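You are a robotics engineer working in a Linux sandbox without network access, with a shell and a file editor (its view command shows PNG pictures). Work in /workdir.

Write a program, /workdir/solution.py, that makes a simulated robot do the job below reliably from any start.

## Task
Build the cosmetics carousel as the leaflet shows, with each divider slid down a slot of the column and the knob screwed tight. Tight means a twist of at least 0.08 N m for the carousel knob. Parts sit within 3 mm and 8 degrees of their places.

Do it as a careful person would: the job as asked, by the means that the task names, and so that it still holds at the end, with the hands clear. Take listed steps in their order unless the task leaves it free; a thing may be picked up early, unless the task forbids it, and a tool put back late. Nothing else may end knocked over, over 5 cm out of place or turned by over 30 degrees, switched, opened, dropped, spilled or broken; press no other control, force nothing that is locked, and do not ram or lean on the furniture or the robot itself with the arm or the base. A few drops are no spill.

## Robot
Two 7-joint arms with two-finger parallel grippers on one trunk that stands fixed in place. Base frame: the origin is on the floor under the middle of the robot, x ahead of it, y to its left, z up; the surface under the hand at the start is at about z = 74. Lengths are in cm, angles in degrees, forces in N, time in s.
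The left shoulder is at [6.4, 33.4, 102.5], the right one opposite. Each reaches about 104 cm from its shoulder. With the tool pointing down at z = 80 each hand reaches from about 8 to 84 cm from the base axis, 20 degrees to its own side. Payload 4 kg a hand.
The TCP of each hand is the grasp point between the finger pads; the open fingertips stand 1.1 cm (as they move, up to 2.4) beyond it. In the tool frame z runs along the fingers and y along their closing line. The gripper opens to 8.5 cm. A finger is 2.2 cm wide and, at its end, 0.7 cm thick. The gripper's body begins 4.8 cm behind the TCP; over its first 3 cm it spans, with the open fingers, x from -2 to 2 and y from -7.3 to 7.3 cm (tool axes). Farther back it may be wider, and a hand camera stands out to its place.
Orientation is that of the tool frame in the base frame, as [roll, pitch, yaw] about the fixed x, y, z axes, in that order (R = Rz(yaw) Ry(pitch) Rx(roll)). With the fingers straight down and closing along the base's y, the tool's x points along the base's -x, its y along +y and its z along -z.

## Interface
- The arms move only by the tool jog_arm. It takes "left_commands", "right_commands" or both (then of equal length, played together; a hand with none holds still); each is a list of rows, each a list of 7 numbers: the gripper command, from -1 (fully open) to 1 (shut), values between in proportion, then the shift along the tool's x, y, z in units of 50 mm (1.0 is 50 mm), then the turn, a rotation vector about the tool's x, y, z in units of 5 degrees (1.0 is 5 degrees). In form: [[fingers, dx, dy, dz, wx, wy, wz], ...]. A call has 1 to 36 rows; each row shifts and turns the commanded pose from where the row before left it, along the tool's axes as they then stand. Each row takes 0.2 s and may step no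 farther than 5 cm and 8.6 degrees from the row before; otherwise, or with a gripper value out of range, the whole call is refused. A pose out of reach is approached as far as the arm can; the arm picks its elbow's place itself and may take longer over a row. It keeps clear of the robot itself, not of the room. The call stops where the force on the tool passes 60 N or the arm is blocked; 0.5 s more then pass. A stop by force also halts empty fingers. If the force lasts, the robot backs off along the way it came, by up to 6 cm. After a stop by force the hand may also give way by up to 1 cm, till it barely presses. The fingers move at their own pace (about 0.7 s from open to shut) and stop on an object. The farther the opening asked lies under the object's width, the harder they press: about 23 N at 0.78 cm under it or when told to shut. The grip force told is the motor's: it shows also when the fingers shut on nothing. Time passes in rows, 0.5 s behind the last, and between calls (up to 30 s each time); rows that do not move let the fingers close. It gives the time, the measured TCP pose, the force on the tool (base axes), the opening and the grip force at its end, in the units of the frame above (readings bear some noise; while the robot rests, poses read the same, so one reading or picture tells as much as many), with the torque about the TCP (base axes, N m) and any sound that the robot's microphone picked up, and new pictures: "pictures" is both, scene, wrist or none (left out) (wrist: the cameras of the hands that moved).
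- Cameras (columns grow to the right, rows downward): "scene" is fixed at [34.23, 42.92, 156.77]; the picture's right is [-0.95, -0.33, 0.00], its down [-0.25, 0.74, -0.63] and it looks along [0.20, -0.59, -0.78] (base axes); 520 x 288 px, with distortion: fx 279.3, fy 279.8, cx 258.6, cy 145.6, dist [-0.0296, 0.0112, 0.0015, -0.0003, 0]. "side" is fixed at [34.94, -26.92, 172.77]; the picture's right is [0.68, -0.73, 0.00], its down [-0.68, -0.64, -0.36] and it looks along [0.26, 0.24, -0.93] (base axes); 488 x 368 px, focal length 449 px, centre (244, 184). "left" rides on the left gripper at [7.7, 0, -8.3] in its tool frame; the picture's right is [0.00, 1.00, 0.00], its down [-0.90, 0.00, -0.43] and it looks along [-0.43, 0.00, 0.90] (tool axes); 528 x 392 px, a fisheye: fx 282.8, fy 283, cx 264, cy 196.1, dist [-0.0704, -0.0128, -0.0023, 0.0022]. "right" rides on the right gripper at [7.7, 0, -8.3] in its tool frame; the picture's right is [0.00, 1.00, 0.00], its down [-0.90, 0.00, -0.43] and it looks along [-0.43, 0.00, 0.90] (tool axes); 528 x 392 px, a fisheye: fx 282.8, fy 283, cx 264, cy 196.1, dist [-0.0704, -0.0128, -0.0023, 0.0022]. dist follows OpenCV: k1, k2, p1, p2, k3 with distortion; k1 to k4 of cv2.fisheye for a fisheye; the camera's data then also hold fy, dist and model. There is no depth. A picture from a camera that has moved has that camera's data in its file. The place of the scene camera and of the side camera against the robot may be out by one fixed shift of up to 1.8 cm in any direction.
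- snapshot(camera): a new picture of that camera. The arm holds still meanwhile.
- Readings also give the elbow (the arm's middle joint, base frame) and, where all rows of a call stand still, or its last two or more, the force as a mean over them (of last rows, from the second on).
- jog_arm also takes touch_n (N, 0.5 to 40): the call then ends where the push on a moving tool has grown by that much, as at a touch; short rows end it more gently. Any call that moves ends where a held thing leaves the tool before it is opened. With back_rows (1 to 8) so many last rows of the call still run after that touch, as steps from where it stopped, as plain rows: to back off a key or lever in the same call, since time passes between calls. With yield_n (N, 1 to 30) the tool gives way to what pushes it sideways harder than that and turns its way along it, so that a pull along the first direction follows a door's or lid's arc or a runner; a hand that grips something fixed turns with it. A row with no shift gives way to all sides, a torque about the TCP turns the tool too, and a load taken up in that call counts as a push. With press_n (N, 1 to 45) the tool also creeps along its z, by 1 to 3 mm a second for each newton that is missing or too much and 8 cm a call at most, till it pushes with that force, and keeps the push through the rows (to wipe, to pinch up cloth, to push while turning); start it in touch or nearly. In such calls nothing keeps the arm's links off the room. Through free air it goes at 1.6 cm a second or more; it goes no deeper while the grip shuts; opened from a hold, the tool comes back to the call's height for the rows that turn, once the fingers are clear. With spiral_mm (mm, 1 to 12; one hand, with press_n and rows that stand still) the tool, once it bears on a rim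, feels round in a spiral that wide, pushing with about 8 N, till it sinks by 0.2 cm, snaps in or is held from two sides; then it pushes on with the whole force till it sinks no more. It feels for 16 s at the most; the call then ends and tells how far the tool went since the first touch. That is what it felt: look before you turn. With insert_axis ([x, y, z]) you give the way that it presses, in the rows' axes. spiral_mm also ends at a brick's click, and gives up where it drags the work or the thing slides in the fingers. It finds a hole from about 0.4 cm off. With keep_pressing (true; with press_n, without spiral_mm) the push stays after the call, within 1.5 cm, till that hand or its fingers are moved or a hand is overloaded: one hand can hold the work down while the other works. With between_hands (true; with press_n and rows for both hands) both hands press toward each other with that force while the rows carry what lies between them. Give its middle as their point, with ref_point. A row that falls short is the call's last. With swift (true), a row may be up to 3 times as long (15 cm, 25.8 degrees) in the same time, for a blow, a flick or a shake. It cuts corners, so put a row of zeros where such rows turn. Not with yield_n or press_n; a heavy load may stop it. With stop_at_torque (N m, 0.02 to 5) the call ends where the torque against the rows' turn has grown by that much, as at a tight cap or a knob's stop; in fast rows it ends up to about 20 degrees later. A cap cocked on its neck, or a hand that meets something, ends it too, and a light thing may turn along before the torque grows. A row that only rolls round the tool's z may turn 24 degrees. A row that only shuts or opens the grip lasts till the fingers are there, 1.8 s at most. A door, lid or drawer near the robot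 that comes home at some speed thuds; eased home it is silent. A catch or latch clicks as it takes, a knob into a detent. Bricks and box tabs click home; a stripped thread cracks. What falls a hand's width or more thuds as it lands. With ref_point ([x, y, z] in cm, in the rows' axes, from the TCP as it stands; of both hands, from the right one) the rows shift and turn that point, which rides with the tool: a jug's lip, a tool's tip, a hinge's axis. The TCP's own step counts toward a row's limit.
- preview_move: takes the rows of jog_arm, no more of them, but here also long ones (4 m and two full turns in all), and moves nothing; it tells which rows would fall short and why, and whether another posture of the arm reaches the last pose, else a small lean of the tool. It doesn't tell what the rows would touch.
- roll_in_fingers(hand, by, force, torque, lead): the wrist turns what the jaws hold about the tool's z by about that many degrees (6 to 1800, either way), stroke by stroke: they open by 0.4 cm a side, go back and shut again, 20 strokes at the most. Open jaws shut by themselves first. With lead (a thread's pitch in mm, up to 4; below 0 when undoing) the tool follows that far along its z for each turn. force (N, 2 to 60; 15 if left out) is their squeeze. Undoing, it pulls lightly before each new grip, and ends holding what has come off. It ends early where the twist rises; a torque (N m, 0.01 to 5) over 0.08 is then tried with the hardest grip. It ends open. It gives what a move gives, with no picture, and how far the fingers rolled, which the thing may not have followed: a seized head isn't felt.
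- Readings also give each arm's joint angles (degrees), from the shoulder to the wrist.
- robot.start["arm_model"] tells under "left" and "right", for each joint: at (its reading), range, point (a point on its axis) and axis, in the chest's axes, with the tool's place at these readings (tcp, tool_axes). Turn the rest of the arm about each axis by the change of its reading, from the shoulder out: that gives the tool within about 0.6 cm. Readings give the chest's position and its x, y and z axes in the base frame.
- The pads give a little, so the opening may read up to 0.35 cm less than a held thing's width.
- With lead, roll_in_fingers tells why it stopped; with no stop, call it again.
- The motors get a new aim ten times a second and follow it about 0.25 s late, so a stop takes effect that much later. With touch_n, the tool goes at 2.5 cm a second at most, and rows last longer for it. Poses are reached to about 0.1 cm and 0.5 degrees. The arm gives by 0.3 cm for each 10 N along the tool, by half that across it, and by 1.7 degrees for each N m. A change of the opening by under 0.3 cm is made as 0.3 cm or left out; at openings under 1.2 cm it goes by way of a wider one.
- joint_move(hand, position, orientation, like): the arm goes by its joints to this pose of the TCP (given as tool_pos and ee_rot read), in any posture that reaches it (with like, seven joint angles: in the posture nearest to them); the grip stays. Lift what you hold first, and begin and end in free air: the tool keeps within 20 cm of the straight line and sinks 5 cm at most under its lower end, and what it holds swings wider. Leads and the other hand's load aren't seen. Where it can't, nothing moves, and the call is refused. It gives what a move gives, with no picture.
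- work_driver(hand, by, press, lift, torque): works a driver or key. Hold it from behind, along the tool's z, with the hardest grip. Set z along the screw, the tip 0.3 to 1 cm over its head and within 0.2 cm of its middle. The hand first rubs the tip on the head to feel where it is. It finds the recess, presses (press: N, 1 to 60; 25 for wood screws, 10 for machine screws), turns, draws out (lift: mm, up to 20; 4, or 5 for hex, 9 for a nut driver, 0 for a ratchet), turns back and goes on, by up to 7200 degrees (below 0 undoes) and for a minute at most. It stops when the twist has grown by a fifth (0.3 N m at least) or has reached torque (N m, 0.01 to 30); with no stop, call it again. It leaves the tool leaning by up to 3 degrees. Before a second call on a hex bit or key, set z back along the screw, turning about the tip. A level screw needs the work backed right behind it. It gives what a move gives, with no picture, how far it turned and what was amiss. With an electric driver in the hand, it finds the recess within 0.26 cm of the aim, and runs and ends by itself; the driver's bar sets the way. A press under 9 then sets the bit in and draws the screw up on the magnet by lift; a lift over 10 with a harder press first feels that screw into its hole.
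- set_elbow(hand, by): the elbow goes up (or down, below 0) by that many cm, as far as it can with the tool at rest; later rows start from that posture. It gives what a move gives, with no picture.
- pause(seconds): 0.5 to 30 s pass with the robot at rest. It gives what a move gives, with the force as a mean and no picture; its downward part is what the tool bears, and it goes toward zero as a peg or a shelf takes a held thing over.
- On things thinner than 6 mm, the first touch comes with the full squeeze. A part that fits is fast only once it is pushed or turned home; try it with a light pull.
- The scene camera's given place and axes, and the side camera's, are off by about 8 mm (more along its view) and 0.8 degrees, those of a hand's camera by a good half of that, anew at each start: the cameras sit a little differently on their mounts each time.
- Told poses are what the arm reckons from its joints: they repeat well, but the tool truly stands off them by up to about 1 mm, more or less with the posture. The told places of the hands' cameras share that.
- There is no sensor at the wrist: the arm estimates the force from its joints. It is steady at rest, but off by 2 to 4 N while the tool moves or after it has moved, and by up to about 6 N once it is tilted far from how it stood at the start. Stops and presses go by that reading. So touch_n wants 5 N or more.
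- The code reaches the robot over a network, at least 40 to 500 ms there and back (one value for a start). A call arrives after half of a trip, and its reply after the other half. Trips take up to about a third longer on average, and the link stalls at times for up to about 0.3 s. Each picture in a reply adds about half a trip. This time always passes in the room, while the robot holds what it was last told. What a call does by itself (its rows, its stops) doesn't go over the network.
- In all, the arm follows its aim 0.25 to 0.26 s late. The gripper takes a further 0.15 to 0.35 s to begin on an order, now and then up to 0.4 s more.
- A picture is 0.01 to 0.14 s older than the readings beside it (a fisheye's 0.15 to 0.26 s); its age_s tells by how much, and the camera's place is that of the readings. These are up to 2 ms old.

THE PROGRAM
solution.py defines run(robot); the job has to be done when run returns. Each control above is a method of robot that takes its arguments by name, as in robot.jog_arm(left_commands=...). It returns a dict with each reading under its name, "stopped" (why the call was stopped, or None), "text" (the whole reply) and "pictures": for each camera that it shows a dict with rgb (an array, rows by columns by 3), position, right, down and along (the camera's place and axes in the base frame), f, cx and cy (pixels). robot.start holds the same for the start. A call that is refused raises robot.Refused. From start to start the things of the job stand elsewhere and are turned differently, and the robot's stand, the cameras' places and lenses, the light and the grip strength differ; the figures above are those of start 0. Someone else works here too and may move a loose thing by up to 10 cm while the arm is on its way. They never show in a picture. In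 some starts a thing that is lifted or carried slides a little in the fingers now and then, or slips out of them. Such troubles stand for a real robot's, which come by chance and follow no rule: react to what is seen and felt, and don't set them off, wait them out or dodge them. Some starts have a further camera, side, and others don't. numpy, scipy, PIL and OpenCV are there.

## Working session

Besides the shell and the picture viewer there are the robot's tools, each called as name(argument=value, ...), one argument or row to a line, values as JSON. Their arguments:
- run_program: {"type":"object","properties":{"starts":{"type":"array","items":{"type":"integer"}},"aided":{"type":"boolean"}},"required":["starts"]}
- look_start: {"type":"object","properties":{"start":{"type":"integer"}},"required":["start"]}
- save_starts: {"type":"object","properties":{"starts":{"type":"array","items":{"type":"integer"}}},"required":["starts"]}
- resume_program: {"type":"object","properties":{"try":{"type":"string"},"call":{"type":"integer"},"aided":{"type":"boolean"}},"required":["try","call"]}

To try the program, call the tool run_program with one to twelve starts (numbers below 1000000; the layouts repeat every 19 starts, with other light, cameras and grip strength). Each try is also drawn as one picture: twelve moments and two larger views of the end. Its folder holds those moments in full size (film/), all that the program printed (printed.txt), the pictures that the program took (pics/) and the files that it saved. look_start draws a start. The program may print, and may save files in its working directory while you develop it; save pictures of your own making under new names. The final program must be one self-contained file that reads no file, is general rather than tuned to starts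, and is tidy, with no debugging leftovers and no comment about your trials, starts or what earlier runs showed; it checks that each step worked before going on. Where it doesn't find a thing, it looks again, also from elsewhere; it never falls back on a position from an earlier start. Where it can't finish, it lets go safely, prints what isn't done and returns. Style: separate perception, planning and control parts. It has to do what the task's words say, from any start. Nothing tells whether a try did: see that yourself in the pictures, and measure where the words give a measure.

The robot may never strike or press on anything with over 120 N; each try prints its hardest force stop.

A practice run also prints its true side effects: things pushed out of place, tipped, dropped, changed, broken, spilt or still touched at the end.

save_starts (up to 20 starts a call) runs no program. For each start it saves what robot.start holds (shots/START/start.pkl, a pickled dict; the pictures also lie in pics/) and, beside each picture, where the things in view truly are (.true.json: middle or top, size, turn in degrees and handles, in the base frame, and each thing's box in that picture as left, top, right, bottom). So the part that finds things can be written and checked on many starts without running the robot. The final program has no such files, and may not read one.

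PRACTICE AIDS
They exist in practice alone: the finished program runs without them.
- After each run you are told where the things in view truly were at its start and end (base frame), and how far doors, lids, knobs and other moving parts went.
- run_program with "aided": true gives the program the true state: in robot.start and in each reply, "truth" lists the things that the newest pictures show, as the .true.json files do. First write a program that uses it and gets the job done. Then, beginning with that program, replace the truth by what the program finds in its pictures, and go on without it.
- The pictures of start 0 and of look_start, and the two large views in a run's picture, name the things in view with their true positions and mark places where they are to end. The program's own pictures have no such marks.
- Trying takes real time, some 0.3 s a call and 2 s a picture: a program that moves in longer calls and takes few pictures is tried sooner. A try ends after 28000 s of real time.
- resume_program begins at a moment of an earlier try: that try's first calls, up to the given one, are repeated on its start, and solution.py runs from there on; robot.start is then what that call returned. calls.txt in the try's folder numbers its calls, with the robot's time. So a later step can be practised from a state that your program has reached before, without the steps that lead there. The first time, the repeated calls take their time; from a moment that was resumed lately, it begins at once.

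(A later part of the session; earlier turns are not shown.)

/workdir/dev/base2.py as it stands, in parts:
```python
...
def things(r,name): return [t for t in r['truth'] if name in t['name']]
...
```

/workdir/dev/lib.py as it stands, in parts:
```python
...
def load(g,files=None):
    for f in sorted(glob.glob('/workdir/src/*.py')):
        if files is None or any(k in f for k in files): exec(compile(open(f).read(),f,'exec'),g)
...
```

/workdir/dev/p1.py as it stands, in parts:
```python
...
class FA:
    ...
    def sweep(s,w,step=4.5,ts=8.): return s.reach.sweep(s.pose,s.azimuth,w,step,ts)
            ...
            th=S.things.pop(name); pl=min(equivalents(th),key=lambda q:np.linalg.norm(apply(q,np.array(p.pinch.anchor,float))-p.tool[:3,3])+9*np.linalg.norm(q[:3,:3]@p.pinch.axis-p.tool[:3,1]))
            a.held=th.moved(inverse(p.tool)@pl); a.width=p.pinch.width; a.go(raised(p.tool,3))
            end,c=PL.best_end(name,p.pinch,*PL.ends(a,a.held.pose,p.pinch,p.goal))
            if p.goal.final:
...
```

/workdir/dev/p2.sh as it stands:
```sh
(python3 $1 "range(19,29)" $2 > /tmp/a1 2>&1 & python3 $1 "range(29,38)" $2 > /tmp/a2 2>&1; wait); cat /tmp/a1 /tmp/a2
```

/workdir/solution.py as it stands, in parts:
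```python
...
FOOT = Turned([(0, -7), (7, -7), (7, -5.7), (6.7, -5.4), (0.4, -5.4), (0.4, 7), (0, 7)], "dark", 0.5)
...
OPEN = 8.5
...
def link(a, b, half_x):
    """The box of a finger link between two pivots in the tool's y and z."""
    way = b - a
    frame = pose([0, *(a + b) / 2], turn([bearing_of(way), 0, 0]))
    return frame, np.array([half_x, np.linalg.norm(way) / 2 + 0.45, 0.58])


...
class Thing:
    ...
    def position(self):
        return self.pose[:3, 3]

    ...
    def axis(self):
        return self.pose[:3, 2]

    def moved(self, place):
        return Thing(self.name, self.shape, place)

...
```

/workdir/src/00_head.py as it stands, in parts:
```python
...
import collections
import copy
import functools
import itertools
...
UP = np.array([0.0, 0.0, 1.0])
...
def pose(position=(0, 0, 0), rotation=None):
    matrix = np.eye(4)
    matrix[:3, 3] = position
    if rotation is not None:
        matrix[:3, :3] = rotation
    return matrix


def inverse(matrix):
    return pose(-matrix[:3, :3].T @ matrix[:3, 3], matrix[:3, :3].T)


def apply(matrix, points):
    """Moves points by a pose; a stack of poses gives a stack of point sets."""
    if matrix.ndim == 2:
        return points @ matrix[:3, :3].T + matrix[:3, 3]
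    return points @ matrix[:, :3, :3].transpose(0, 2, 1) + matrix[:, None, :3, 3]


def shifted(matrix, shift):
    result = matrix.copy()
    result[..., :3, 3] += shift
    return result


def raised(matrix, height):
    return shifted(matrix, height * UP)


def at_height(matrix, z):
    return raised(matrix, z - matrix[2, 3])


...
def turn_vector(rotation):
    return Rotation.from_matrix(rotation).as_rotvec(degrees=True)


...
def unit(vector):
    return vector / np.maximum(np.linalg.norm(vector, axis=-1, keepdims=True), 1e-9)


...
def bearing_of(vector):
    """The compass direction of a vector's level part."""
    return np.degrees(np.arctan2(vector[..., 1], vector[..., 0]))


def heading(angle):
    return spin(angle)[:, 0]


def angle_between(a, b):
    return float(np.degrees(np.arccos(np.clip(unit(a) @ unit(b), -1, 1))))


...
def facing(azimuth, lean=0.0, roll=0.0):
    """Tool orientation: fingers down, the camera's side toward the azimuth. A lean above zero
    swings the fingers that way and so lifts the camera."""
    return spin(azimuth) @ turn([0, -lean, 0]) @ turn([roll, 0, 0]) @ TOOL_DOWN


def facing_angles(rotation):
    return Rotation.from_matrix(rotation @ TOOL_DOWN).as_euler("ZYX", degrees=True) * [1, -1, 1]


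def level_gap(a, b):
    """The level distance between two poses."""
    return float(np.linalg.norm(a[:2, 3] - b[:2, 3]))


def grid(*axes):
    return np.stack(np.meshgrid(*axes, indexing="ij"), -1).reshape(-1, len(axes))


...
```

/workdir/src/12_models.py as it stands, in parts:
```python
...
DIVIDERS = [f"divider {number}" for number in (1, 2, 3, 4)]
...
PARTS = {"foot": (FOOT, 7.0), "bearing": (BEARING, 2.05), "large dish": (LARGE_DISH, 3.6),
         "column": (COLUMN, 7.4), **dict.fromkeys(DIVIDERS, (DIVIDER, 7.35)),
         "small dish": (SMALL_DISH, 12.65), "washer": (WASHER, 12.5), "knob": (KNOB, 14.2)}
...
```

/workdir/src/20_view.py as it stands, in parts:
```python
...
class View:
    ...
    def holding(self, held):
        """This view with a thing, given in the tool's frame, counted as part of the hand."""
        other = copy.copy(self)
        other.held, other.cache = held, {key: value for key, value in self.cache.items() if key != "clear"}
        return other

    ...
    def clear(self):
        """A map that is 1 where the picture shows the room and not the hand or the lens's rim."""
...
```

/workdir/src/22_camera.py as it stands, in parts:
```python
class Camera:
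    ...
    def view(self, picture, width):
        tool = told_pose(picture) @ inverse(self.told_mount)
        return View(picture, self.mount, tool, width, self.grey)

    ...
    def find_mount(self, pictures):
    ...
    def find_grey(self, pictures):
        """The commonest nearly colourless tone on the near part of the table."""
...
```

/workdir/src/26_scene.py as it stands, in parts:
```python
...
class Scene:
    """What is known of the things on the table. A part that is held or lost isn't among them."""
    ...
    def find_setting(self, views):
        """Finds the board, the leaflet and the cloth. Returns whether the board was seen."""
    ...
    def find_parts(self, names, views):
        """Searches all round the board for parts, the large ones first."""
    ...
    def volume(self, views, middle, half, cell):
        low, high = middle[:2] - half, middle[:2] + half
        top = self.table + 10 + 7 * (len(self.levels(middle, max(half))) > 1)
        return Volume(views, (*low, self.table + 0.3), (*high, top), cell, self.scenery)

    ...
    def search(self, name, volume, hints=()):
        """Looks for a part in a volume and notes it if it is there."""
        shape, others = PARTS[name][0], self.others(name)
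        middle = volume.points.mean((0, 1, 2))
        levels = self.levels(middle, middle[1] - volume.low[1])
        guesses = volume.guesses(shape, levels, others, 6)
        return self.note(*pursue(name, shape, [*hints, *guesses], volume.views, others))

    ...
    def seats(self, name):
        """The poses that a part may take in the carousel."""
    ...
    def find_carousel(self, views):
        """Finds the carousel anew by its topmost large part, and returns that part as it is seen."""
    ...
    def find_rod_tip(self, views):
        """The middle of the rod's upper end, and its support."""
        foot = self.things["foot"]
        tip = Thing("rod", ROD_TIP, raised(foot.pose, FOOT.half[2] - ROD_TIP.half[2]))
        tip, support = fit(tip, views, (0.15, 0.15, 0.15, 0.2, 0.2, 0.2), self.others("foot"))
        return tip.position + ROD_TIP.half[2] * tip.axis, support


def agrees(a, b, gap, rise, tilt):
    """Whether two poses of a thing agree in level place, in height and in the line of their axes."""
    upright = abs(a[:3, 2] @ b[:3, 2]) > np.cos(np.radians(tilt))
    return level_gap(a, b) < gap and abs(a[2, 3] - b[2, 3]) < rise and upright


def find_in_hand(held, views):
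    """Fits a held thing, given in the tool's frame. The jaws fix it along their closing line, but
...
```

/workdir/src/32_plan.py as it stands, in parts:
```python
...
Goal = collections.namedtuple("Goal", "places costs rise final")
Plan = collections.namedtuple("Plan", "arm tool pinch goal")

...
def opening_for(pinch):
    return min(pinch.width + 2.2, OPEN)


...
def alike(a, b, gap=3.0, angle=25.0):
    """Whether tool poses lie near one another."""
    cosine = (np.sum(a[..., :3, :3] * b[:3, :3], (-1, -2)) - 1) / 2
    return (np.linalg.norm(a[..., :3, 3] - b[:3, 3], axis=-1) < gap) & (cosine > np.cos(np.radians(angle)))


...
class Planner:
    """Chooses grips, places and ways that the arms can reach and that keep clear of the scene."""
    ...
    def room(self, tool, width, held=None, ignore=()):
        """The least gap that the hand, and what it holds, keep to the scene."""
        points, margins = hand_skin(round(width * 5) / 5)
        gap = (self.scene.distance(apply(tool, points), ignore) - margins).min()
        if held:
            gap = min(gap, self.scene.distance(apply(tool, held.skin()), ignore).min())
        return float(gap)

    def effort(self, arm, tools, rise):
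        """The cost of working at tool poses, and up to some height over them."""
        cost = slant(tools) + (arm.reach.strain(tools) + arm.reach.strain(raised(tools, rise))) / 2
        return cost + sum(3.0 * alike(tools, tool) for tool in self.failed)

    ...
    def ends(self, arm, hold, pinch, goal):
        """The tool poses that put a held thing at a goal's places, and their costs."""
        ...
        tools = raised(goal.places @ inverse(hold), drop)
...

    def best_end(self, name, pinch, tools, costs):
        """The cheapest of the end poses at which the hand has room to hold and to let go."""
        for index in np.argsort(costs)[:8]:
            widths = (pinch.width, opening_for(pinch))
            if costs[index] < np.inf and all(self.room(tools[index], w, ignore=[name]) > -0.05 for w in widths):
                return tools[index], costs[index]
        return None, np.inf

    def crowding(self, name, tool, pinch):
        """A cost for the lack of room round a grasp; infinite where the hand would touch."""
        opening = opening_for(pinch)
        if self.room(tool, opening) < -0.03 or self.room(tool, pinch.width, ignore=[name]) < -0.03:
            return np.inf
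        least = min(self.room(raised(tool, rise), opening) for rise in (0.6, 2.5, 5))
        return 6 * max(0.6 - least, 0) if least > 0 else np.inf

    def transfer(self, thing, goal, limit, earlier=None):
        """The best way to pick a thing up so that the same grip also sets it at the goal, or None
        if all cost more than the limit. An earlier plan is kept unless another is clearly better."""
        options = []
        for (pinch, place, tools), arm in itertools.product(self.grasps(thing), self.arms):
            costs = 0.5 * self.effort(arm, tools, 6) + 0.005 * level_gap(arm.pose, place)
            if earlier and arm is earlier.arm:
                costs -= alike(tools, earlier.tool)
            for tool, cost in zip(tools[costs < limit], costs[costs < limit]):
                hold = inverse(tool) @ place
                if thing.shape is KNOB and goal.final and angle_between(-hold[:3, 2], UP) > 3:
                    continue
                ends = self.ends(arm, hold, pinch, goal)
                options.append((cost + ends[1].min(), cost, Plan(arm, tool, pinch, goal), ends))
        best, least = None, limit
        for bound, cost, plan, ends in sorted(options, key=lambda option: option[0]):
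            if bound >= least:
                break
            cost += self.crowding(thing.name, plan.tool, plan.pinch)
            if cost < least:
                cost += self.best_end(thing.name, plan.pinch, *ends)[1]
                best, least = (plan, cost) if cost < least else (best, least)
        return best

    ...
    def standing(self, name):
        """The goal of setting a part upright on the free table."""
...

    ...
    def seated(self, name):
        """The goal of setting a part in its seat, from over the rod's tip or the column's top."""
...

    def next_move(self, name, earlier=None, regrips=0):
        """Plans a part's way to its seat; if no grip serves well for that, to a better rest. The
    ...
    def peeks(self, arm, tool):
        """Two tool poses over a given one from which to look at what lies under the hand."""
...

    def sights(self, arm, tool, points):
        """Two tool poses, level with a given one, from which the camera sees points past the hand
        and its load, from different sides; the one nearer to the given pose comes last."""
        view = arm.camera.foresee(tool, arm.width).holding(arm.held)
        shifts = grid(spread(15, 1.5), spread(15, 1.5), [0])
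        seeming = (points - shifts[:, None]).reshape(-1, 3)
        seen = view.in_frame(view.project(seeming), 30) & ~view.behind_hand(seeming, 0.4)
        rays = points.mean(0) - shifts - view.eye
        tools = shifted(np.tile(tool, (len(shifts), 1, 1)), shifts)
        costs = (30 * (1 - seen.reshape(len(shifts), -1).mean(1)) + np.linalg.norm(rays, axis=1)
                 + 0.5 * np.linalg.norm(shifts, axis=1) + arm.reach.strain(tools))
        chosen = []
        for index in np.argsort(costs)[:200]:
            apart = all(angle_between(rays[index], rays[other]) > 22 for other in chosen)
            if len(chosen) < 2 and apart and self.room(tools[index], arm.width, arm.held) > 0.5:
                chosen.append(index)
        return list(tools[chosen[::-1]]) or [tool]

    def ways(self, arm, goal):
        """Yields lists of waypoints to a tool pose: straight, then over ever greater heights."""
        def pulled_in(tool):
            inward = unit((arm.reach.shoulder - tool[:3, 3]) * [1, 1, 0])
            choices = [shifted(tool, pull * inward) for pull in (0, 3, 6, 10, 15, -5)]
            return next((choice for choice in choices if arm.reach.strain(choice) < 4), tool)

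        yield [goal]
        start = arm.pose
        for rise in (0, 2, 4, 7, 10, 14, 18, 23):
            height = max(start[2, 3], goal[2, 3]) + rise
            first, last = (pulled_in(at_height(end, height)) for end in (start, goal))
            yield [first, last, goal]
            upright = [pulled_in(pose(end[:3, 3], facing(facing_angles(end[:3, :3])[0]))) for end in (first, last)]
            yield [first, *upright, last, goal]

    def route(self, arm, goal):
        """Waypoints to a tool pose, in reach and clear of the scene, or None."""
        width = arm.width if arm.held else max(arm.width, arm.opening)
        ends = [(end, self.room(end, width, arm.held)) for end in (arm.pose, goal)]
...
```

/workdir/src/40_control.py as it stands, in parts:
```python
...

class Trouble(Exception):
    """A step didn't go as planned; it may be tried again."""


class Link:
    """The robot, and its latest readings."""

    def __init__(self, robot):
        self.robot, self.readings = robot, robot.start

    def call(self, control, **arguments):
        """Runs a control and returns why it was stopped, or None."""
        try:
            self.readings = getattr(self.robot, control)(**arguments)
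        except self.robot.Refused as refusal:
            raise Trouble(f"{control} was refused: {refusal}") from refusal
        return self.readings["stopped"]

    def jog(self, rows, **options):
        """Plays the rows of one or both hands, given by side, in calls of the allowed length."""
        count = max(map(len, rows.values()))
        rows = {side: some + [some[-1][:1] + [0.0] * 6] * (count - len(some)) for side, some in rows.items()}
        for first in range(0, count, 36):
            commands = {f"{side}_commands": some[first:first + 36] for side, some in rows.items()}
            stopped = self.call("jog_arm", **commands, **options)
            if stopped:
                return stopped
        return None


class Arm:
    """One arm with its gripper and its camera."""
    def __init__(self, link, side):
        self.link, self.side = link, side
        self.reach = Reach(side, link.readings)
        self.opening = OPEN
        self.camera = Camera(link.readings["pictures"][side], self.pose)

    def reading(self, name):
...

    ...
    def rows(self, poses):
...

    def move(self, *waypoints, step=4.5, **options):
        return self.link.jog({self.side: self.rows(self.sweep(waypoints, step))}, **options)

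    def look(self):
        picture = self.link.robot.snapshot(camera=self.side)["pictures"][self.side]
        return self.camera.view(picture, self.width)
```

```bash
cd /workdir && python3 - <<'E'
p='src/32_plan.py'; s=open(p).read()
a=s.index('    def best_end('); b=s.index('    def crowding(')
s=s[:a]+'''    def best_end(self, name, pinch, tools, costs):
        """Index and cost of the cheapest end pose at which the hand has room to hold and to let go."""
        for index in np.argsort(costs)[:12]:
            widths = (pinch.width, opening_for(pinch))
            if costs[index] < np.inf and all(self.room(tools[index], w, ignore=[name]) > -0.1 for w in widths):
                return index, costs[index]
        return None, np.inf

'''+s[b:]
s=s.replace('''Plan = collections.namedtuple("Plan", "arm tool pinch goal")''','''# A grip: the arm, its tool pose, the part's pose in the tool frame, the pinch and the goal it serves.
Plan = collections.namedtuple("Plan", "arm tool hold pinch goal")''').replace("Plan(arm, tool, pinch, goal)","Plan(arm, tool, hold, pinch, goal)")
s=s.replace('''    def sights(self''','''    def overlook(self, point):
        """An arm and a tool pose that show the table round a point from above, or None."""
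        tools = np.array([pose([*(point - back * heading(azimuth))[:2], self.scene.table + height], facing(azimuth, lean))
                          for azimuth in range(-90, 91, 30) for height in (21, 26)
                          for lean, back in ((0, 0), (20, 6), (35, 13))])
        costs = [(cost, index, arm) for arm in self.arms for index, cost in enumerate(self.effort(arm, tools, 0))]
        for cost, index, arm in sorted(costs, key=lambda entry: entry[0]):
            if cost < 10 and self.room(tools[index], OPEN) > 2:
                return arm, tools[index]
        return None

    def sights(self''')
s=s.replace('''            yield [first, *upright, last, goal]
''','''            yield [first, *upright, last, goal]
            middle = (first[:3, 3] + last[:3, 3]) / 2 - arm.reach.shoulder
            easy = pose(arm.reach.shoulder + 48 * unit(middle * [1, 1, 0]), facing(bearing_of(middle)))
            yield [first, at_height(easy, height), last, goal]
''')
open(p,'w').write(s)
p='src/40_control.py'; s=open(p).read()
a=s.index('    def move(self')
s=s[:a]+'''    def move(self, *waypoints, step=4.5, **options):
        """Moves through the waypoints and returns why the move was stopped, or None."""
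        return self.link.jog({self.side: self.rows(self.sweep(waypoints, step))}, **options)

    def go(self, *waypoints, step=4.5):
        """Moves through free air, and makes sure that the hand has arrived with its load."""
        stopped = self.move(*waypoints, step=step)
        if self.held and not self.grips():
            raise Trouble(f"the {self.held.name} slipped out of the fingers")
        if stopped:
            raise Trouble(f"a move was stopped: {stopped}")
        if not alike(self.pose, waypoints[-1], 0.6, 3):
            raise OutOfReach(f"the {self.side} arm fell short of a pose")

    def lower(self, goal, step=0.5):
        """Goes down to a pose, or until it touches something. Returns the height that is left."""
        for _ in range(4):
            before = self.pose[2, 3]
            stopped = self.move(goal, step=step, touch_n=TOUCH)
            left = self.pose[2, 3] - goal[2, 3]
            if not stopped or left < 0.2 or before - self.pose[2, 3] < 0.15 or self.bears():
                break
        return left

    def bears(self):
        """Whether the hand presses down on something."""
        return self.reading("force")[2] > TOUCH - 2

    def grip(self, opening):
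        self.opening = opening
        self.link.jog({self.side: self.rows([self.pose])})

    def grips(self):
        """Whether the jaws are as far apart as the planned pinch has it."""
        width = self.plan.pinch.width
        return max(width - 0.45, 0.1) < self.width < width + 0.45

    def feel_for_hole(self):
        """Lets what the hand holds feel its way down into a hole that it has just missed."""
        down = [float(part) for part in -self.pose[2, :3]]
        self.link.jog({self.side: self.rows([self.pose] * 3)}, press_n=8, spiral_mm=3, insert_axis=down)

    def roll(self, angle, torque):
        """Turns what the jaws hold along a thread. Returns whether the twist rose to the torque."""
        stopped = self.link.call("roll_in_fingers", hand=self.side, by=angle, force=15, torque=torque,
                                 lead=float(np.copysign(THREAD_PITCH, angle)))
        if stopped and "torque" not in stopped:
            raise Trouble(f"the turning was stopped: {stopped}")
        return bool(stopped)

    def picture(self):
        return self.link.robot.snapshot(camera=self.side)["pictures"][self.side]

    def look(self):
        return self.camera.view(self.picture(), self.width)


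'''
s=s.replace('''        self.opening = OPEN
''','''        self.opening, self.held, self.plan = OPEN, None, None
''')
s=s.replace('''class Trouble(Exception):
    """A step didn't go as planned; it may be tried again."""
''','''TOUCH = 7.0
THREAD_PITCH = 1.25


class Trouble(Exception):
    """A step didn't go as planned; it may be tried again."""


class OutOfReach(Trouble):
    """An arm couldn't take up a pose."""
''')
open(p,'w').write(s)
E
cat > src/50_job.py <<'E'
# ==================================================================================================
# The job
# ==================================================================================================

ATTEMPTS = 12
TIGHT = 0.15


class Builder:
    """Builds the carousel part by part, looking before and after each step."""

    def __init__(self, robot):
        self.link = Link(robot)
        self.arms = [Arm(self.link, side) for side in ("left", "right")]
        self.scene = Scene()
        self.planner = Planner(self.scene, self.arms)
        self.last_seen, self.regrips = {}, collections.Counter()

    # ---------------------------------------------------------------------------------- looking

    def picture_pair(self, x, y, apart, z, lean):
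        """Brings the open hands to either side of a place, and returns a picture of each."""
        tools = [pose([x, y + sign * apart, z], facing(0, lean)) for sign in (1, -1)]
        self.link.jog({arm.side: arm.rows(arm.sweep([tool])) for arm, tool in zip(self.arms, tools)})
        return [arm.picture() for arm in self.arms]

    def calibrated_views(self, pairs):
        views = []
        for arm, pictures in zip(self.arms, zip(*pairs)):
            arm.camera.find_mount(pictures)
            arm.camera.find_grey(pictures[:2])
            views += [arm.camera.view(picture, OPEN) for picture in pictures]
        return views

    def survey(self):
        """Finds the board from near the robot, then everything else from over the board."""
        pairs, height = [[arm.camera.sample for arm in self.arms]], self.scene.table + 27
        for x, apart, lean in ((42, 22, 20), (45, 12, 35), (45, 30, 35)):
            pairs.append(self.picture_pair(x, 0, apart, height, lean))
            if self.scene.find_setting(self.calibrated_views(pairs)):
                break
        else:
            raise Trouble("the parts board isn't to be seen")
        x, y, _ = self.scene.things["board"].position
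        pairs.append(self.picture_pair(x - 3, y, 29, height - 1, 22))
        pairs.append(self.picture_pair(x, y, 12, height + 1, 28))
        views = self.calibrated_views(pairs)
        self.scene.find_setting(views)
        self.scene.find_parts(PARTS, views)

    def overview(self, points):
        """Views from over each of the points."""
        views = []
        for arm, tool in filter(None, map(self.planner.overlook, points)):
            self.employ(arm)
            arm.opening = OPEN
            views.append(self.look_from(arm, tool))
        return views

    def hunt(self, name):
        """Looks for a missing part round where it was last seen, then all over the table."""
        if name in self.last_seen:
            middle = self.last_seen.pop(name)
            views = self.overview([middle + offset for offset in ((0, 9, 0), (-10, 0, 0), (0, -9, 0))])
            if views and self.scene.search(name, self.scene.volume(views, middle, (24, 24), 0.6)):
                return
        board = self.scene.things["board"].position
        self.scene.find_parts([name], self.overview(board + grid((-22, 0), (-32, -11, 11, 32), [0])))
        if name not in self.scene.things:
            raise Trouble(f"the {name} isn't to be found")

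    def look_from(self, arm, tool):
        self.travel(arm, tool)
        return arm.look()

    def refind(self, name, views):
        self.last_seen[name] = self.scene.things[name].position
        if not self.scene.refind(name, views):
            raise Trouble(f"the {name} isn't where it was")
        return self.scene.things[name]

    def check_hold(self, arm, views):
        """Sees how the part sits in the hand, and returns how far it is from where it was thought."""
        before = arm.held
        held, support = find_in_hand(before, views)
        if support > LIKELY:
            arm.held = held
        return float(np.linalg.norm(arm.held.position - before.position))

    # ----------------------------------------------------------------------------------- moving

    def travel(self, arm, tool):
        try:
            way = self.planner.route(arm, tool)
            if way is None:
                raise OutOfReach(f"there is no free way for the {arm.side} arm")
            arm.go(*way)
        except OutOfReach:
            self.planner.failed.append(tool)
            raise

    def park(self, arm):
        place = pose([32, np.copysign(48, arm.reach.shoulder[1]), self.scene.table + 28], facing(0))
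        if level_gap(arm.pose, place) > 3:
            self.travel(arm, place)

    def employ(self, arm):
        """Takes the other arm out of this one's way."""
        self.park(self.arms[arm is self.arms[0]])

    def fetch(self, name):
        """Looks closely at a part, picks it up, and returns the arm that holds it."""
        plan, seen = None, False
        for _ in range(5):
            earlier, plan = plan, self.planner.next_move(name, plan, self.regrips[name])
            if plan is None:
                self.last_seen[name] = self.scene.things.pop(name).position
                raise Trouble(f"there is no room or reach to grip the {name}")
            arm = plan.arm
            if seen and arm is earlier.arm and alike(plan.tool, earlier.tool):
                break
            self.employ(arm)
            arm.opening = opening_for(plan.pinch)
            seen = self.refind(name, [self.look_from(arm, tool) for tool in self.planner.peeks(arm, plan.tool)])
        else:
            raise Trouble(f"the {name} isn't seen the same way twice")
        arm.plan, arm.opening = plan, opening_for(plan.pinch)
        arm.go(raised(plan.tool, 4), raised(plan.tool, 2), step=2)
        if arm.lower(plan.tool) > 0.35:
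            raise Trouble(f"the fingers met something on their way to the {name}")
        arm.grip(0)
        if not arm.grips():
            raise Trouble(f"the fingers missed the {name}")
        arm.held = self.scene.things.pop(name).moved(plan.hold)
        arm.go(raised(plan.tool, 1.5 if name == "foot" else 3.5), step=1.5)
        return arm

    def choose_end(self, arm, goal):
        """Which of a goal's places to take the held part to, and the tool pose there."""
        tools, costs = self.planner.ends(arm, arm.held.pose, arm.plan.pinch, goal)
        index, _ = self.planner.best_end(arm.held.name, arm.plan.pinch, tools, costs)
        if index is None:
            raise BadGrip(f"the {arm.held.name} can't be put in place as it is held")
        return index, tools[index]

    def release(self, arm, place):
        """Lets go of the part, lifts the hand off it, and returns views of it."""
        self.scene.things[arm.held.name], arm.held = arm.held.moved(place), None
        tool = arm.pose
        arm.grip(opening_for(arm.plan.pinch))
        high, low = self.planner.peeks(arm, tool)
        arm.go(low, step=2)
        return [arm.look(), self.look_from(arm, high)]

    def set_down(self, arm, goal):
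        """Puts the held part on the table."""
        name = arm.held.name
        self.check_hold(arm, [self.look_from(arm, raised(self.choose_end(arm, goal)[1], 2.5))])
        index, end = self.choose_end(arm, goal)
        self.travel(arm, raised(end, 2))
        if arm.lower(end, 0.4) > 0.7:
            raise Trouble(f"something is in the way of the {name}")
        self.regrips[name] += 1
        self.refind(name, self.release(arm, goal.places[index]))

    def aim(self, arm):
        """Sights the held part and its way in. Returns its seat, the tool pose at which to let
        go, and how far above that the part starts to go in."""
        name, scene = arm.held.name, self.scene
        goal = self.planner.seated(name)
        index, end = self.choose_end(arm, goal)
        rise, top = goal.rise - arm.plan.pinch.drop, raised(scene.things["foot"].pose, FOOT.half[2])
        marks = grid([-1.8, 1.8], [-1.8, 1.8], [-2.0]) if name in DIVIDERS else grid([0], [0], [0, -0.6, -1.2])
        sights = self.planner.sights(arm, raised(end, rise + 1.3 + 2.1 * (name in DIVIDERS)), top[:3, 3] + marks)
        views = [self.look_from(arm, tool) for tool in sights]
        self.check_hold(arm, views)
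        views = [view.holding(arm.held) for view in views]
        guide = scene.find_carousel(views)
        if guide is None or level_gap(guide.pose, top) > 1.5:
            raise Trouble("the carousel isn't where it was")
        offset = guide.position - scene.things[guide.name].position
        if name not in DIVIDERS:
            tip, support = scene.find_rod_tip(views)
            offset = tip - scene.things["foot"].position - FOOT.half[2] * UP if support > LIKELY else offset
        seat = scene.seats(name)[index]
        return seat, shifted(raised(seat, arm.plan.pinch.drop), offset) @ inverse(arm.held.pose), rise

    def enter(self, arm, end, rise):
        """Starts the held part onto the rod or into its slot."""
        name, entry = arm.held.name, raised(end, rise)
        self.travel(arm, raised(entry, 1.0 + 2.1 * (name in DIVIDERS)))
        arm.go(raised(entry, 0.4), step=1)
        depth, needed = (0.9, 0.22) if name == "knob" else (min(rise, 1.2), 0.6)
        left = arm.lower(raised(entry, -depth), 0.25)
        if depth - left < needed and "dish" not in name:
            arm.feel_for_hole()
        if entry[2, 3] - arm.pose[2, 3] < needed or self.check_hold(arm, [arm.look()]) > 0.5:
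            raise Trouble(f"the {name} didn't go in")

    def insert(self, arm):
        """Takes the held part to its seat, and sees that it sits there."""
        name = arm.held.name
        seat, end, rise = self.aim(arm)
        self.enter(arm, end, rise)
        if name == "knob":
            self.tighten(arm, seat)
        elif arm.pose[2, 3] > end[2, 3] + 0.15:
            arm.lower(end)
        thing = self.refind(name, self.release(arm, seat))
        if not agrees(thing.pose, seat, 0.4, 0.35, 6):
            raise Trouble(f"the {name} doesn't sit right")
        self.scene.things[name] = thing.moved(seat)
        self.scene.built.append(name)

    def tighten(self, arm, seat):
        if not any(arm.roll(900, TIGHT) for _ in range(5)):
            raise Trouble("the knob doesn't get tight")

    def advance(self, name):
        """Takes the next step with a part."""
        arm = next((arm for arm in self.arms if arm.held), None)
        if arm is None:
            if name not in self.scene.things:
                self.hunt(name)
            arm = self.fetch(name)
        if arm.plan.goal.final:
            self.insert(arm)
            return
        self.set_down(arm, arm.plan.goal)
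        if name == "foot" and self.scene.things[name].axis[2] > 0.99:
            foot = self.scene.things[name]
            foot.pose = at_height(pose(foot.position), self.scene.table + FOOT.half[2])
            self.scene.built.append(name)

    def regain(self, trouble):
        """After a trouble: notes what has left the hands, and lifts the hands clear."""
        for arm in self.arms:
            if arm.held and not arm.grips():
                self.last_seen[arm.held.name], arm.held = apply(arm.pose, arm.held.position), None
            if arm.held and isinstance(trouble, BadGrip):
                arm.plan = arm.plan._replace(goal=self.planner.standing(arm.held.name))
            if not arm.held and arm.opening == 0:
                arm.grip(opening_for(arm.plan.pinch))
            for _ in range(4):
                if self.planner.room(arm.pose, arm.width, arm.held) > 0.8:
                    break
                arm.move(raised(arm.pose, 3), step=1.5)

    def install(self, name):
        last = None
        for _ in range(ATTEMPTS):
            try:
                self.advance(name)
            except Trouble as trouble:
                last = trouble
                self.regain(trouble)
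            if name in self.scene.built:
                return
        raise Trouble(f"gave up on the {name}: {last}")

    def finish(self):
        """Puts down whatever is still held, and takes the hands clear."""
        for arm in self.arms:
            with contextlib.suppress(Trouble):
                if arm.held:
                    self.set_down(arm, self.planner.standing(arm.held.name))
            with contextlib.suppress(Trouble):
                arm.held = None
                arm.grip(OPEN)
                self.park(arm)


def run(robot):
    builder = Builder(robot)
    try:
        builder.survey()
        for name in PARTS:
            builder.install(name)
    except Trouble as trouble:
        missing = [name for name in PARTS if name not in builder.scene.built]
        print(f"Not done: {', '.join(missing)} ({trouble}).")
    else:
        print("The carousel is built and its knob is tight.")
    builder.finish()
E
python3 - <<'E'
p='/workdir/src/00_head.py'; s=open(p).read(); open(p,'w').write(s.replace('import copy\n','import contextlib\nimport copy\n'))
p='/workdir/src/40_control.py'; s=open(p).read(); open(p,'w').write(s.replace('''class Link:''','''class BadGrip(Trouble):
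    """A part is held in a way that doesn't serve."""


class Link:'''))
p='/workdir/src/26_scene.py'; s=open(p).read(); open(p,'w').write(s.rstrip()+'\n\n\n')
p='/workdir/src/22_camera.py'; s=open(p).read(); open(p,'w').write(s.rstrip()+'\n\n\n')
E
cat > dev/rec.py <<'E'


# ---- development recorder
import pickle as _pk, time as _tm, traceback as _tb, os as _os
np.set_printoptions(precision=2,suppress=True,linewidth=250)
_O=open(_os.environ.get('OUT','out.txt'),'w'); _S={'t':0,'n':0,'p':0,'truth':[],'t0':_tm.time()}
def _P(*a): print('%6.1f c%d'%(_S['t'],_S['n']),*a,file=_O,flush=True)
def _fp(T): return '%s %s'%(T[:3,3].round(2),facing_angles(T[:3,:3]).round(1))
def _ft(t): return 'None' if t is None else '%s %s tilt%.1f az%.0f yaw%.1f'%(t.name,t.position.round(2),angle_between(t.axis,UP),bearing_of(t.axis),bearing_of(t.pose[:3,0]))
def _tr(name,near=None):
    k=name.split()[0]; c=[t for t in _S['truth'] if k in t['name'] and 'centre' in t]
    if near is not None: c=sorted(c,key=lambda t:np.linalg.norm(np.array(t['centre'])-near))[:1]
    return ' '.join('TRUE %s y%s t%s'%(t['centre'],t['yaw'],t['tilt']) for t in c)
class _Rob:
    def __init__(s,robot):
        s.r=robot; s.start=robot.start; s.Refused=robot.Refused; s.f=open(_os.environ.get('LOG','log.pkl'),'wb'); _pk.dump(('start',{},dict(robot.start)),s.f)
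    def __getattr__(s,name):
        def f(**k):
            try: r=getattr(s.r,name)(**k)
            except s.Refused as e: _P('REFUSED',name,e); _pk.dump((name,k,str(e)),s.f); raise
            _S['n']+=1; _S['t']=r.get('t',_S['t'])
            if name=='snapshot': _S['p']+=1; _S['truth']=r.get('truth',[])
            _pk.dump((name,k,dict(r)),s.f); s.f.flush()
            if name not in('snapshot','preview_move'):
                h=k.get('hand') or ('left' if 'left_commands' in k else 'right'); o={a:b for a,b in k.items() if 'commands' not in a and a!='hand'}
                _P('  .',name[:4],h[0],len(k.get(h+'_commands',[])),o or '',r[h+'_tool_pos'],'F',r[h+'_force'],'w',r[h+'_grip_width'],'j',np.round(r[h+'_joint angles']).astype(int),(r['stopped'] or '')[:90], ('TEXT '+r['text'][:300].replace('\n',' ')) if 'spiral_mm' in k or name!='jog_arm' else '')
            return r
        return f
def _wrap(obj,name,fmt,pre=None):
    g=obj is None; f=globals()[name] if g else getattr(obj,name)
    def w(*a,**k):
        if pre: _P(pre(*a,**k))
        r=f(*a,**k)
        if fmt: _P(fmt(r,*a,**k))
        return r
    if g: globals()[name]=w
    else: setattr(obj,name,w)
_wrap(None,'identify',lambda r,name,*a:' id %.2f %s %s'%(r[1],_ft(r[0]),_tr(name,r[0].position if r[0] else None)) if _S['p']>6 else ' s %s %.2f'%(name,r[1]))
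_wrap(None,'find_in_hand',lambda r,h,v:' hand %.2f %s d%s rot%s world %s %s'%(r[1],r[0].position.round(2),(r[0].position-h.position).round(2),turn_vector(r[0].pose[:3,:3]@h.pose[:3,:3].T).round(1),apply(v[-1].tool,r[0].position).round(2),_tr(h.name,apply(v[-1].tool,r[0].position))))
_wrap(Scene,'find_rod_tip',lambda r,s,v:' rod %.2f %s stack %s %s'%(r[1],r[0].round(2),s.things['foot'].position.round(2),_tr('foot')))
_wrap(Planner,'next_move',lambda r,s,n,*a:'plan %s %s'%(n,r and '%s %s final=%s'%(r.arm.side,_fp(r.tool),r.goal.final)))
_wrap(Builder,'aim',lambda r,s,a:'aim end %s rise %.2f'%(_fp(r[1]),r[2]))
_wrap(Builder,'regain',None,lambda s,t:'TROUBLE %s'%t)
_wrap(Builder,'hunt',None,lambda s,n:'HUNT %s'%n)
_wrap(Arm,'lower',lambda r,a,g,*x:' lower left %.2f err %s'%(r,(a.pose[:3,3]-g[:3,3]).round(2)))
_wrap(Arm,'look',lambda r,a:' look #%d %s'%(_S['p'],_fp(r.tool)))
class _Stop(Exception): pass
STOP_AFTER=globals().get('STOP_AFTER')
_inst=Builder.install
def _install(s,name):
    _P('=====',name,'real',round(_tm.time()-_S['t0'])); _inst(s,name)
    if name==STOP_AFTER: raise _Stop
Builder.install=_install
_run=run
def run(robot):
    try: _run(_Rob(robot))
    except _Stop: pass
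    except Exception: _P('CRASH',_tb.format_exc()); print('CRASH')
    _P('END real',round(_tm.time()-_S['t0']))
E
cat > dev/mk.sh <<'E'
# usage: mk.sh [python settings]  -> solution.py with recorder
cd /workdir; (cat src/*.py; echo; echo "$1"; cat dev/rec.py; [ -n "$2" ] && cat $2) > solution.py; python3 -c "import ast;ast.parse(open('solution.py').read())" && python3 -m pyflakes solution.py 2>/dev/null | head
E
sed -i 's/end,c=PL.best_end(name,p.pinch,\*PL.ends(a,a.held.pose,p.pinch,p.goal))/E_=PL.ends(a,a.held.pose,p.pinch,p.goal); end=E_[0][PL.best_end(name,p.pinch,*E_)[0]]/; s/a.held=th.moved(inverse(p.tool)@pl)/a.held=th.moved(p.hold)/' dev/p1.py; sh dev/p2.sh dev/p1.py | grep -E "NO|ONE|Err|line"; sh dev/mk.sh "STOP_AFTER='large dish'"; wc -l solution.py
```

```text
1849 solution.py
```

run_program(
  starts=[19,21,22,25],
  aided=true,
)

```text
start 19: the program ran to its end; ended at 192 s after 131 calls; force stops 0; side effects: none; picture: runs/008_start19/film.png
truly, at the start (base frame, cm): thrust bearing middle [64.5, 24.5, 75.9], turned 90.0 degrees; large carousel dish middle [60.5, 10.5, 76.0], turned 90.0 degrees; slotted column middle [41.8, -4.6, 75.8], turned 22.0 degrees; pink divider middle [54.6, -25.0, 79.3], turned -180.0 degrees; pink divider middle [54.6, -31.0, 79.3], turned -180.0 degrees; pink divider middle [54.6, -37.0, 79.3], turned -180.0 degrees; pink divider middle [54.6, -43.0, 79.3], turned -180.0 degrees; small carousel dish middle [67.5, -27.5, 75.6], turned 90.0 degrees; carousel washer middle [66.5, -37.5, 75.9], turned 90.0 degrees; carousel knob middle [72.0, -18.0, 76.4], turned 110.0 degrees; carousel foot middle [59.0, -10.0, 81.9], turned 90.0 degrees; carousel parts board middle [61.5, -10.0, 75.3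], turned -90.0 degrees; carousel leaflet middle [87.4, -8.8, 87.3], turned -91.0 degrees
truly, at the end (base frame, cm): thrust bearing middle [67.1, 21.2, 75.3], turned 68.0 degrees; large carousel dish middle [60.4, 10.5, 76.0], turned 90.0 degrees; slotted column middle [41.8, -4.6, 75.8], turned 22.0 degrees; pink divider middle [54.6, -25.0, 79.3], turned -180.0 degrees; pink divider middle [54.6, -31.0, 79.3], turned -180.0 degrees; pink divider middle [54.6, -37.0, 79.3], turned -180.0 degrees; pink divider middle [54.6, -43.0, 79.3], turned -180.0 degrees; small carousel dish middle [67.5, -27.4, 75.6], turned 90.0 degrees; carousel washer middle [66.5, -37.4, 75.9], turned 90.0 degrees; carousel knob middle [72.0, -17.9, 76.4], turned 110.0 degrees; blue t-shirt middle [58.3, -70.5, 77.2], its own corners (two of the hem, then the upper outer ends) [[50.4, -71.0, 74.1], [57.6, -70.2, 74.1], [63.3, -80.4, 74.1], [52.8, -62.9, 74.1]], the middle of its top edge [66.7, -72.8, 74.5], 21% lying open
Not done: bearing, large dish, column, divider 1, divider 2, divider 3, divider 4, small dish, washer, knob (gave up on the bearing: the fingers missed the bearing).

start 21: the program ran to its end; ended at 160 s after 85 calls; force stops 0; side effects: none; picture: runs/008_start21/film.png
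truly, at the start (base frame, cm): thrust bearing middle [69.5, 34.5, 75.9], turned 90.0 degrees; large carousel dish middle [65.5, 20.5, 76.0], turned 90.0 degrees; slotted column middle [77.4, 28.0, 79.4], turned 161.0 degrees; pink divider middle [59.6, -15.0, 79.3], turned 180.0 degrees; pink divider middle [59.6, -21.0, 79.3], turned 180.0 degrees; pink divider middle [59.6, -27.0, 79.3], turned 180.0 degrees; pink divider middle [59.6, -33.0, 79.3], turned 180.0 degrees; small carousel dish middle [72.5, -17.5, 75.6], turned 90.0 degrees; carousel washer middle [71.5, -27.5, 75.9], turned 90.0 degrees; carousel knob middle [55.9, -42.9, 75.5], turned 175.0 degrees; carousel foot middle [64.0, 0.0, 81.9], turned 90.0 degrees; carousel parts board middle [66.5, 0.0, 75.3], turned -90.0 degrees
truly, at the end (base frame, cm): thrust bearing middle [44.1, 0.3, 76.0], turned -163.0 degrees; large carousel dish middle [44.1, 0.3, 77.6], turned 78.0 degrees; slotted column middle [77.4, 28.0, 79.4], turned 161.0 degrees; pink divider middle [59.6, -15.0, 79.3], turned 180.0 degrees; pink divider middle [59.6, -21.0, 79.3], turned 180.0 degrees; pink divider middle [59.6, -27.0, 79.3], turned 180.0 degrees; pink divider middle [59.6, -33.0, 79.3], turned 180.0 degrees; small carousel dish middle [72.5, -17.5, 75.6], turned 90.0 degrees; carousel washer middle [71.5, -27.5, 75.9], turned 90.0 degrees; carousel knob middle [55.9, -42.9, 75.5], turned 175.0 degrees; carousel foot middle [44.1, 0.2, 81.0], turned 119.0 degrees; carousel parts board middle [66.5, 0.0, 75.3], turned -90.0 degrees; blue t-shirt middle [63.3, -60.6, 77.2], its own corners (two of the hem, then the upper outer ends) [[55.4, -61.0, 74.1], [62.6, -60.2, 74.1], [68.2, -70.4, 74.1], [57.8, -52.9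, 74.1]], the middle of its top edge [71.7, -62.9, 74.5], 21% lying open; carousel leaflet middle [94.0, 0.9, 87.3], turned -92.0 degrees

start 22: the program ran to its end; ended at 506 s after 291 calls; force stops 0; side effects: none; picture: runs/008_start22/film.png
truly, at the start (base frame, cm): thrust bearing middle [64.5, 34.5, 75.9], turned 90.0 degrees; large carousel dish middle [60.5, 20.5, 76.0], turned 90.0 degrees; slotted column middle [72.4, 29.1, 79.4], turned -15.0 degrees; pink divider middle [54.6, -15.0, 79.3], turned -180.0 degrees; pink divider middle [54.6, -21.0, 79.3], turned -180.0 degrees; pink divider middle [54.6, -27.0, 79.3], turned -180.0 degrees; pink divider middle [54.6, -33.0, 79.3], turned -180.0 degrees; small carousel dish middle [71.2, -15.3, 75.6], turned 74.0 degrees; carousel washer middle [66.5, -27.5, 75.9], turned 90.0 degrees; carousel knob middle [77.6, -26.9, 75.5], turned -119.0 degrees; carousel foot middle [59.0, 0.0, 81.9], turned 90.0 degrees; carousel parts board middle [61.5, 0.0, 75.3], turned -90.0 degrees
truly, at the end (base frame, cm): thrust bearing middle [39.9, -1.2, 78.1], turned 25.0 degrees; large carousel dish middle [60.5, 20.5, 76.0], turned 90.0 degrees; slotted column middle [72.4, 29.1, 79.4], turned -15.0 degrees; pink divider middle [54.6, -15.0, 79.3], turned -180.0 degrees; pink divider middle [54.6, -21.0, 79.3], turned -180.0 degrees; pink divider middle [54.6, -27.0, 79.3], turned -180.0 degrees; pink divider middle [54.6, -33.0, 79.3], turned -180.0 degrees; small carousel dish middle [71.2, -15.3, 75.6], turned 74.0 degrees; carousel washer middle [66.5, -27.5, 75.9], turned 90.0 degrees; carousel knob middle [77.6, -26.9, 75.5], turned -119.0 degrees; blue t-shirt middle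 [58.3, -60.5, 77.2], its own corners (two of the hem, then the upper outer ends) [[50.4, -61.0, 74.1], [57.6, -60.2, 74.1], [63.3, -70.4, 74.1], [52.8, -52.9, 74.1]], the middle of its top edge [66.7, -62.8, 74.5], 21% lying open
Not done: bearing, large dish, column, divider 1, divider 2, divider 3, divider 4, small dish, washer, knob (gave up on the bearing: the bearing isn't to be found).

start 25: the program ran to its end; ended at 158 s after 96 calls; force stops 0; side effects: none; picture: runs/008_start25/film.png
truly, at the start (base frame, cm): thrust bearing middle [74.5, 34.5, 75.9], turned 90.0 degrees; large carousel dish middle [60.6, 19.3, 76.0], turned 109.0 degrees; slotted column middle [54.9, 37.6, 78.5], turned -20.0 degrees; pink divider middle [64.6, -15.0, 79.3], turned -180.0 degrees; pink divider middle [64.6, -21.0, 79.3], turned -180.0 degrees; pink divider middle [64.6, -27.0, 79.3], turned -180.0 degrees; pink divider middle [64.6, -33.0, 79.3], turned -180.0 degrees; small carousel dish middle [77.5, -17.5, 75.6], turned 90.0 degrees; carousel washer middle [76.5, -27.5, 75.9], turned 90.0 degrees; carousel knob middle [61.5, -38.6, 76.4], turned -67.0 degrees; carousel foot middle [69.0, 0.0, 81.9], turned 90.0 degrees; carousel parts board middle [71.5, 0.0, 75.3], turned -90.0 degrees
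truly, at the end (base frame, cm): thrust bearing middle [46.1, 0.0, 76.0], turned -4.0 degrees; large carousel dish middle [46.2, 0.0, 77.6], turned 53.0 degrees; slotted column middle [54.9, 37.6, 78.5], turned -20.0 degrees; pink divider middle [64.6, -15.0, 79.3], turned -180.0 degrees; pink divider middle [64.6, -21.0, 79.3], turned -180.0 degrees; pink divider middle [64.6, -27.0, 79.3], turned -180.0 degrees; pink divider middle [64.6, -33.0, 79.3], turned -180.0 degrees; small carousel dish middle [77.5, -17.5, 75.6], turned 90.0 degrees; carousel washer middle [76.5, -27.5, 75.9], turned 90.0 degrees; carousel knob middle [61.5, -38.6, 76.4], turned -67.0 degrees; carousel foot middle [46.2, 0.0, 81.0], turned 105.0 degrees; carousel parts board middle [71.5, 0.0, 75.3], turned -90.0 degrees
```

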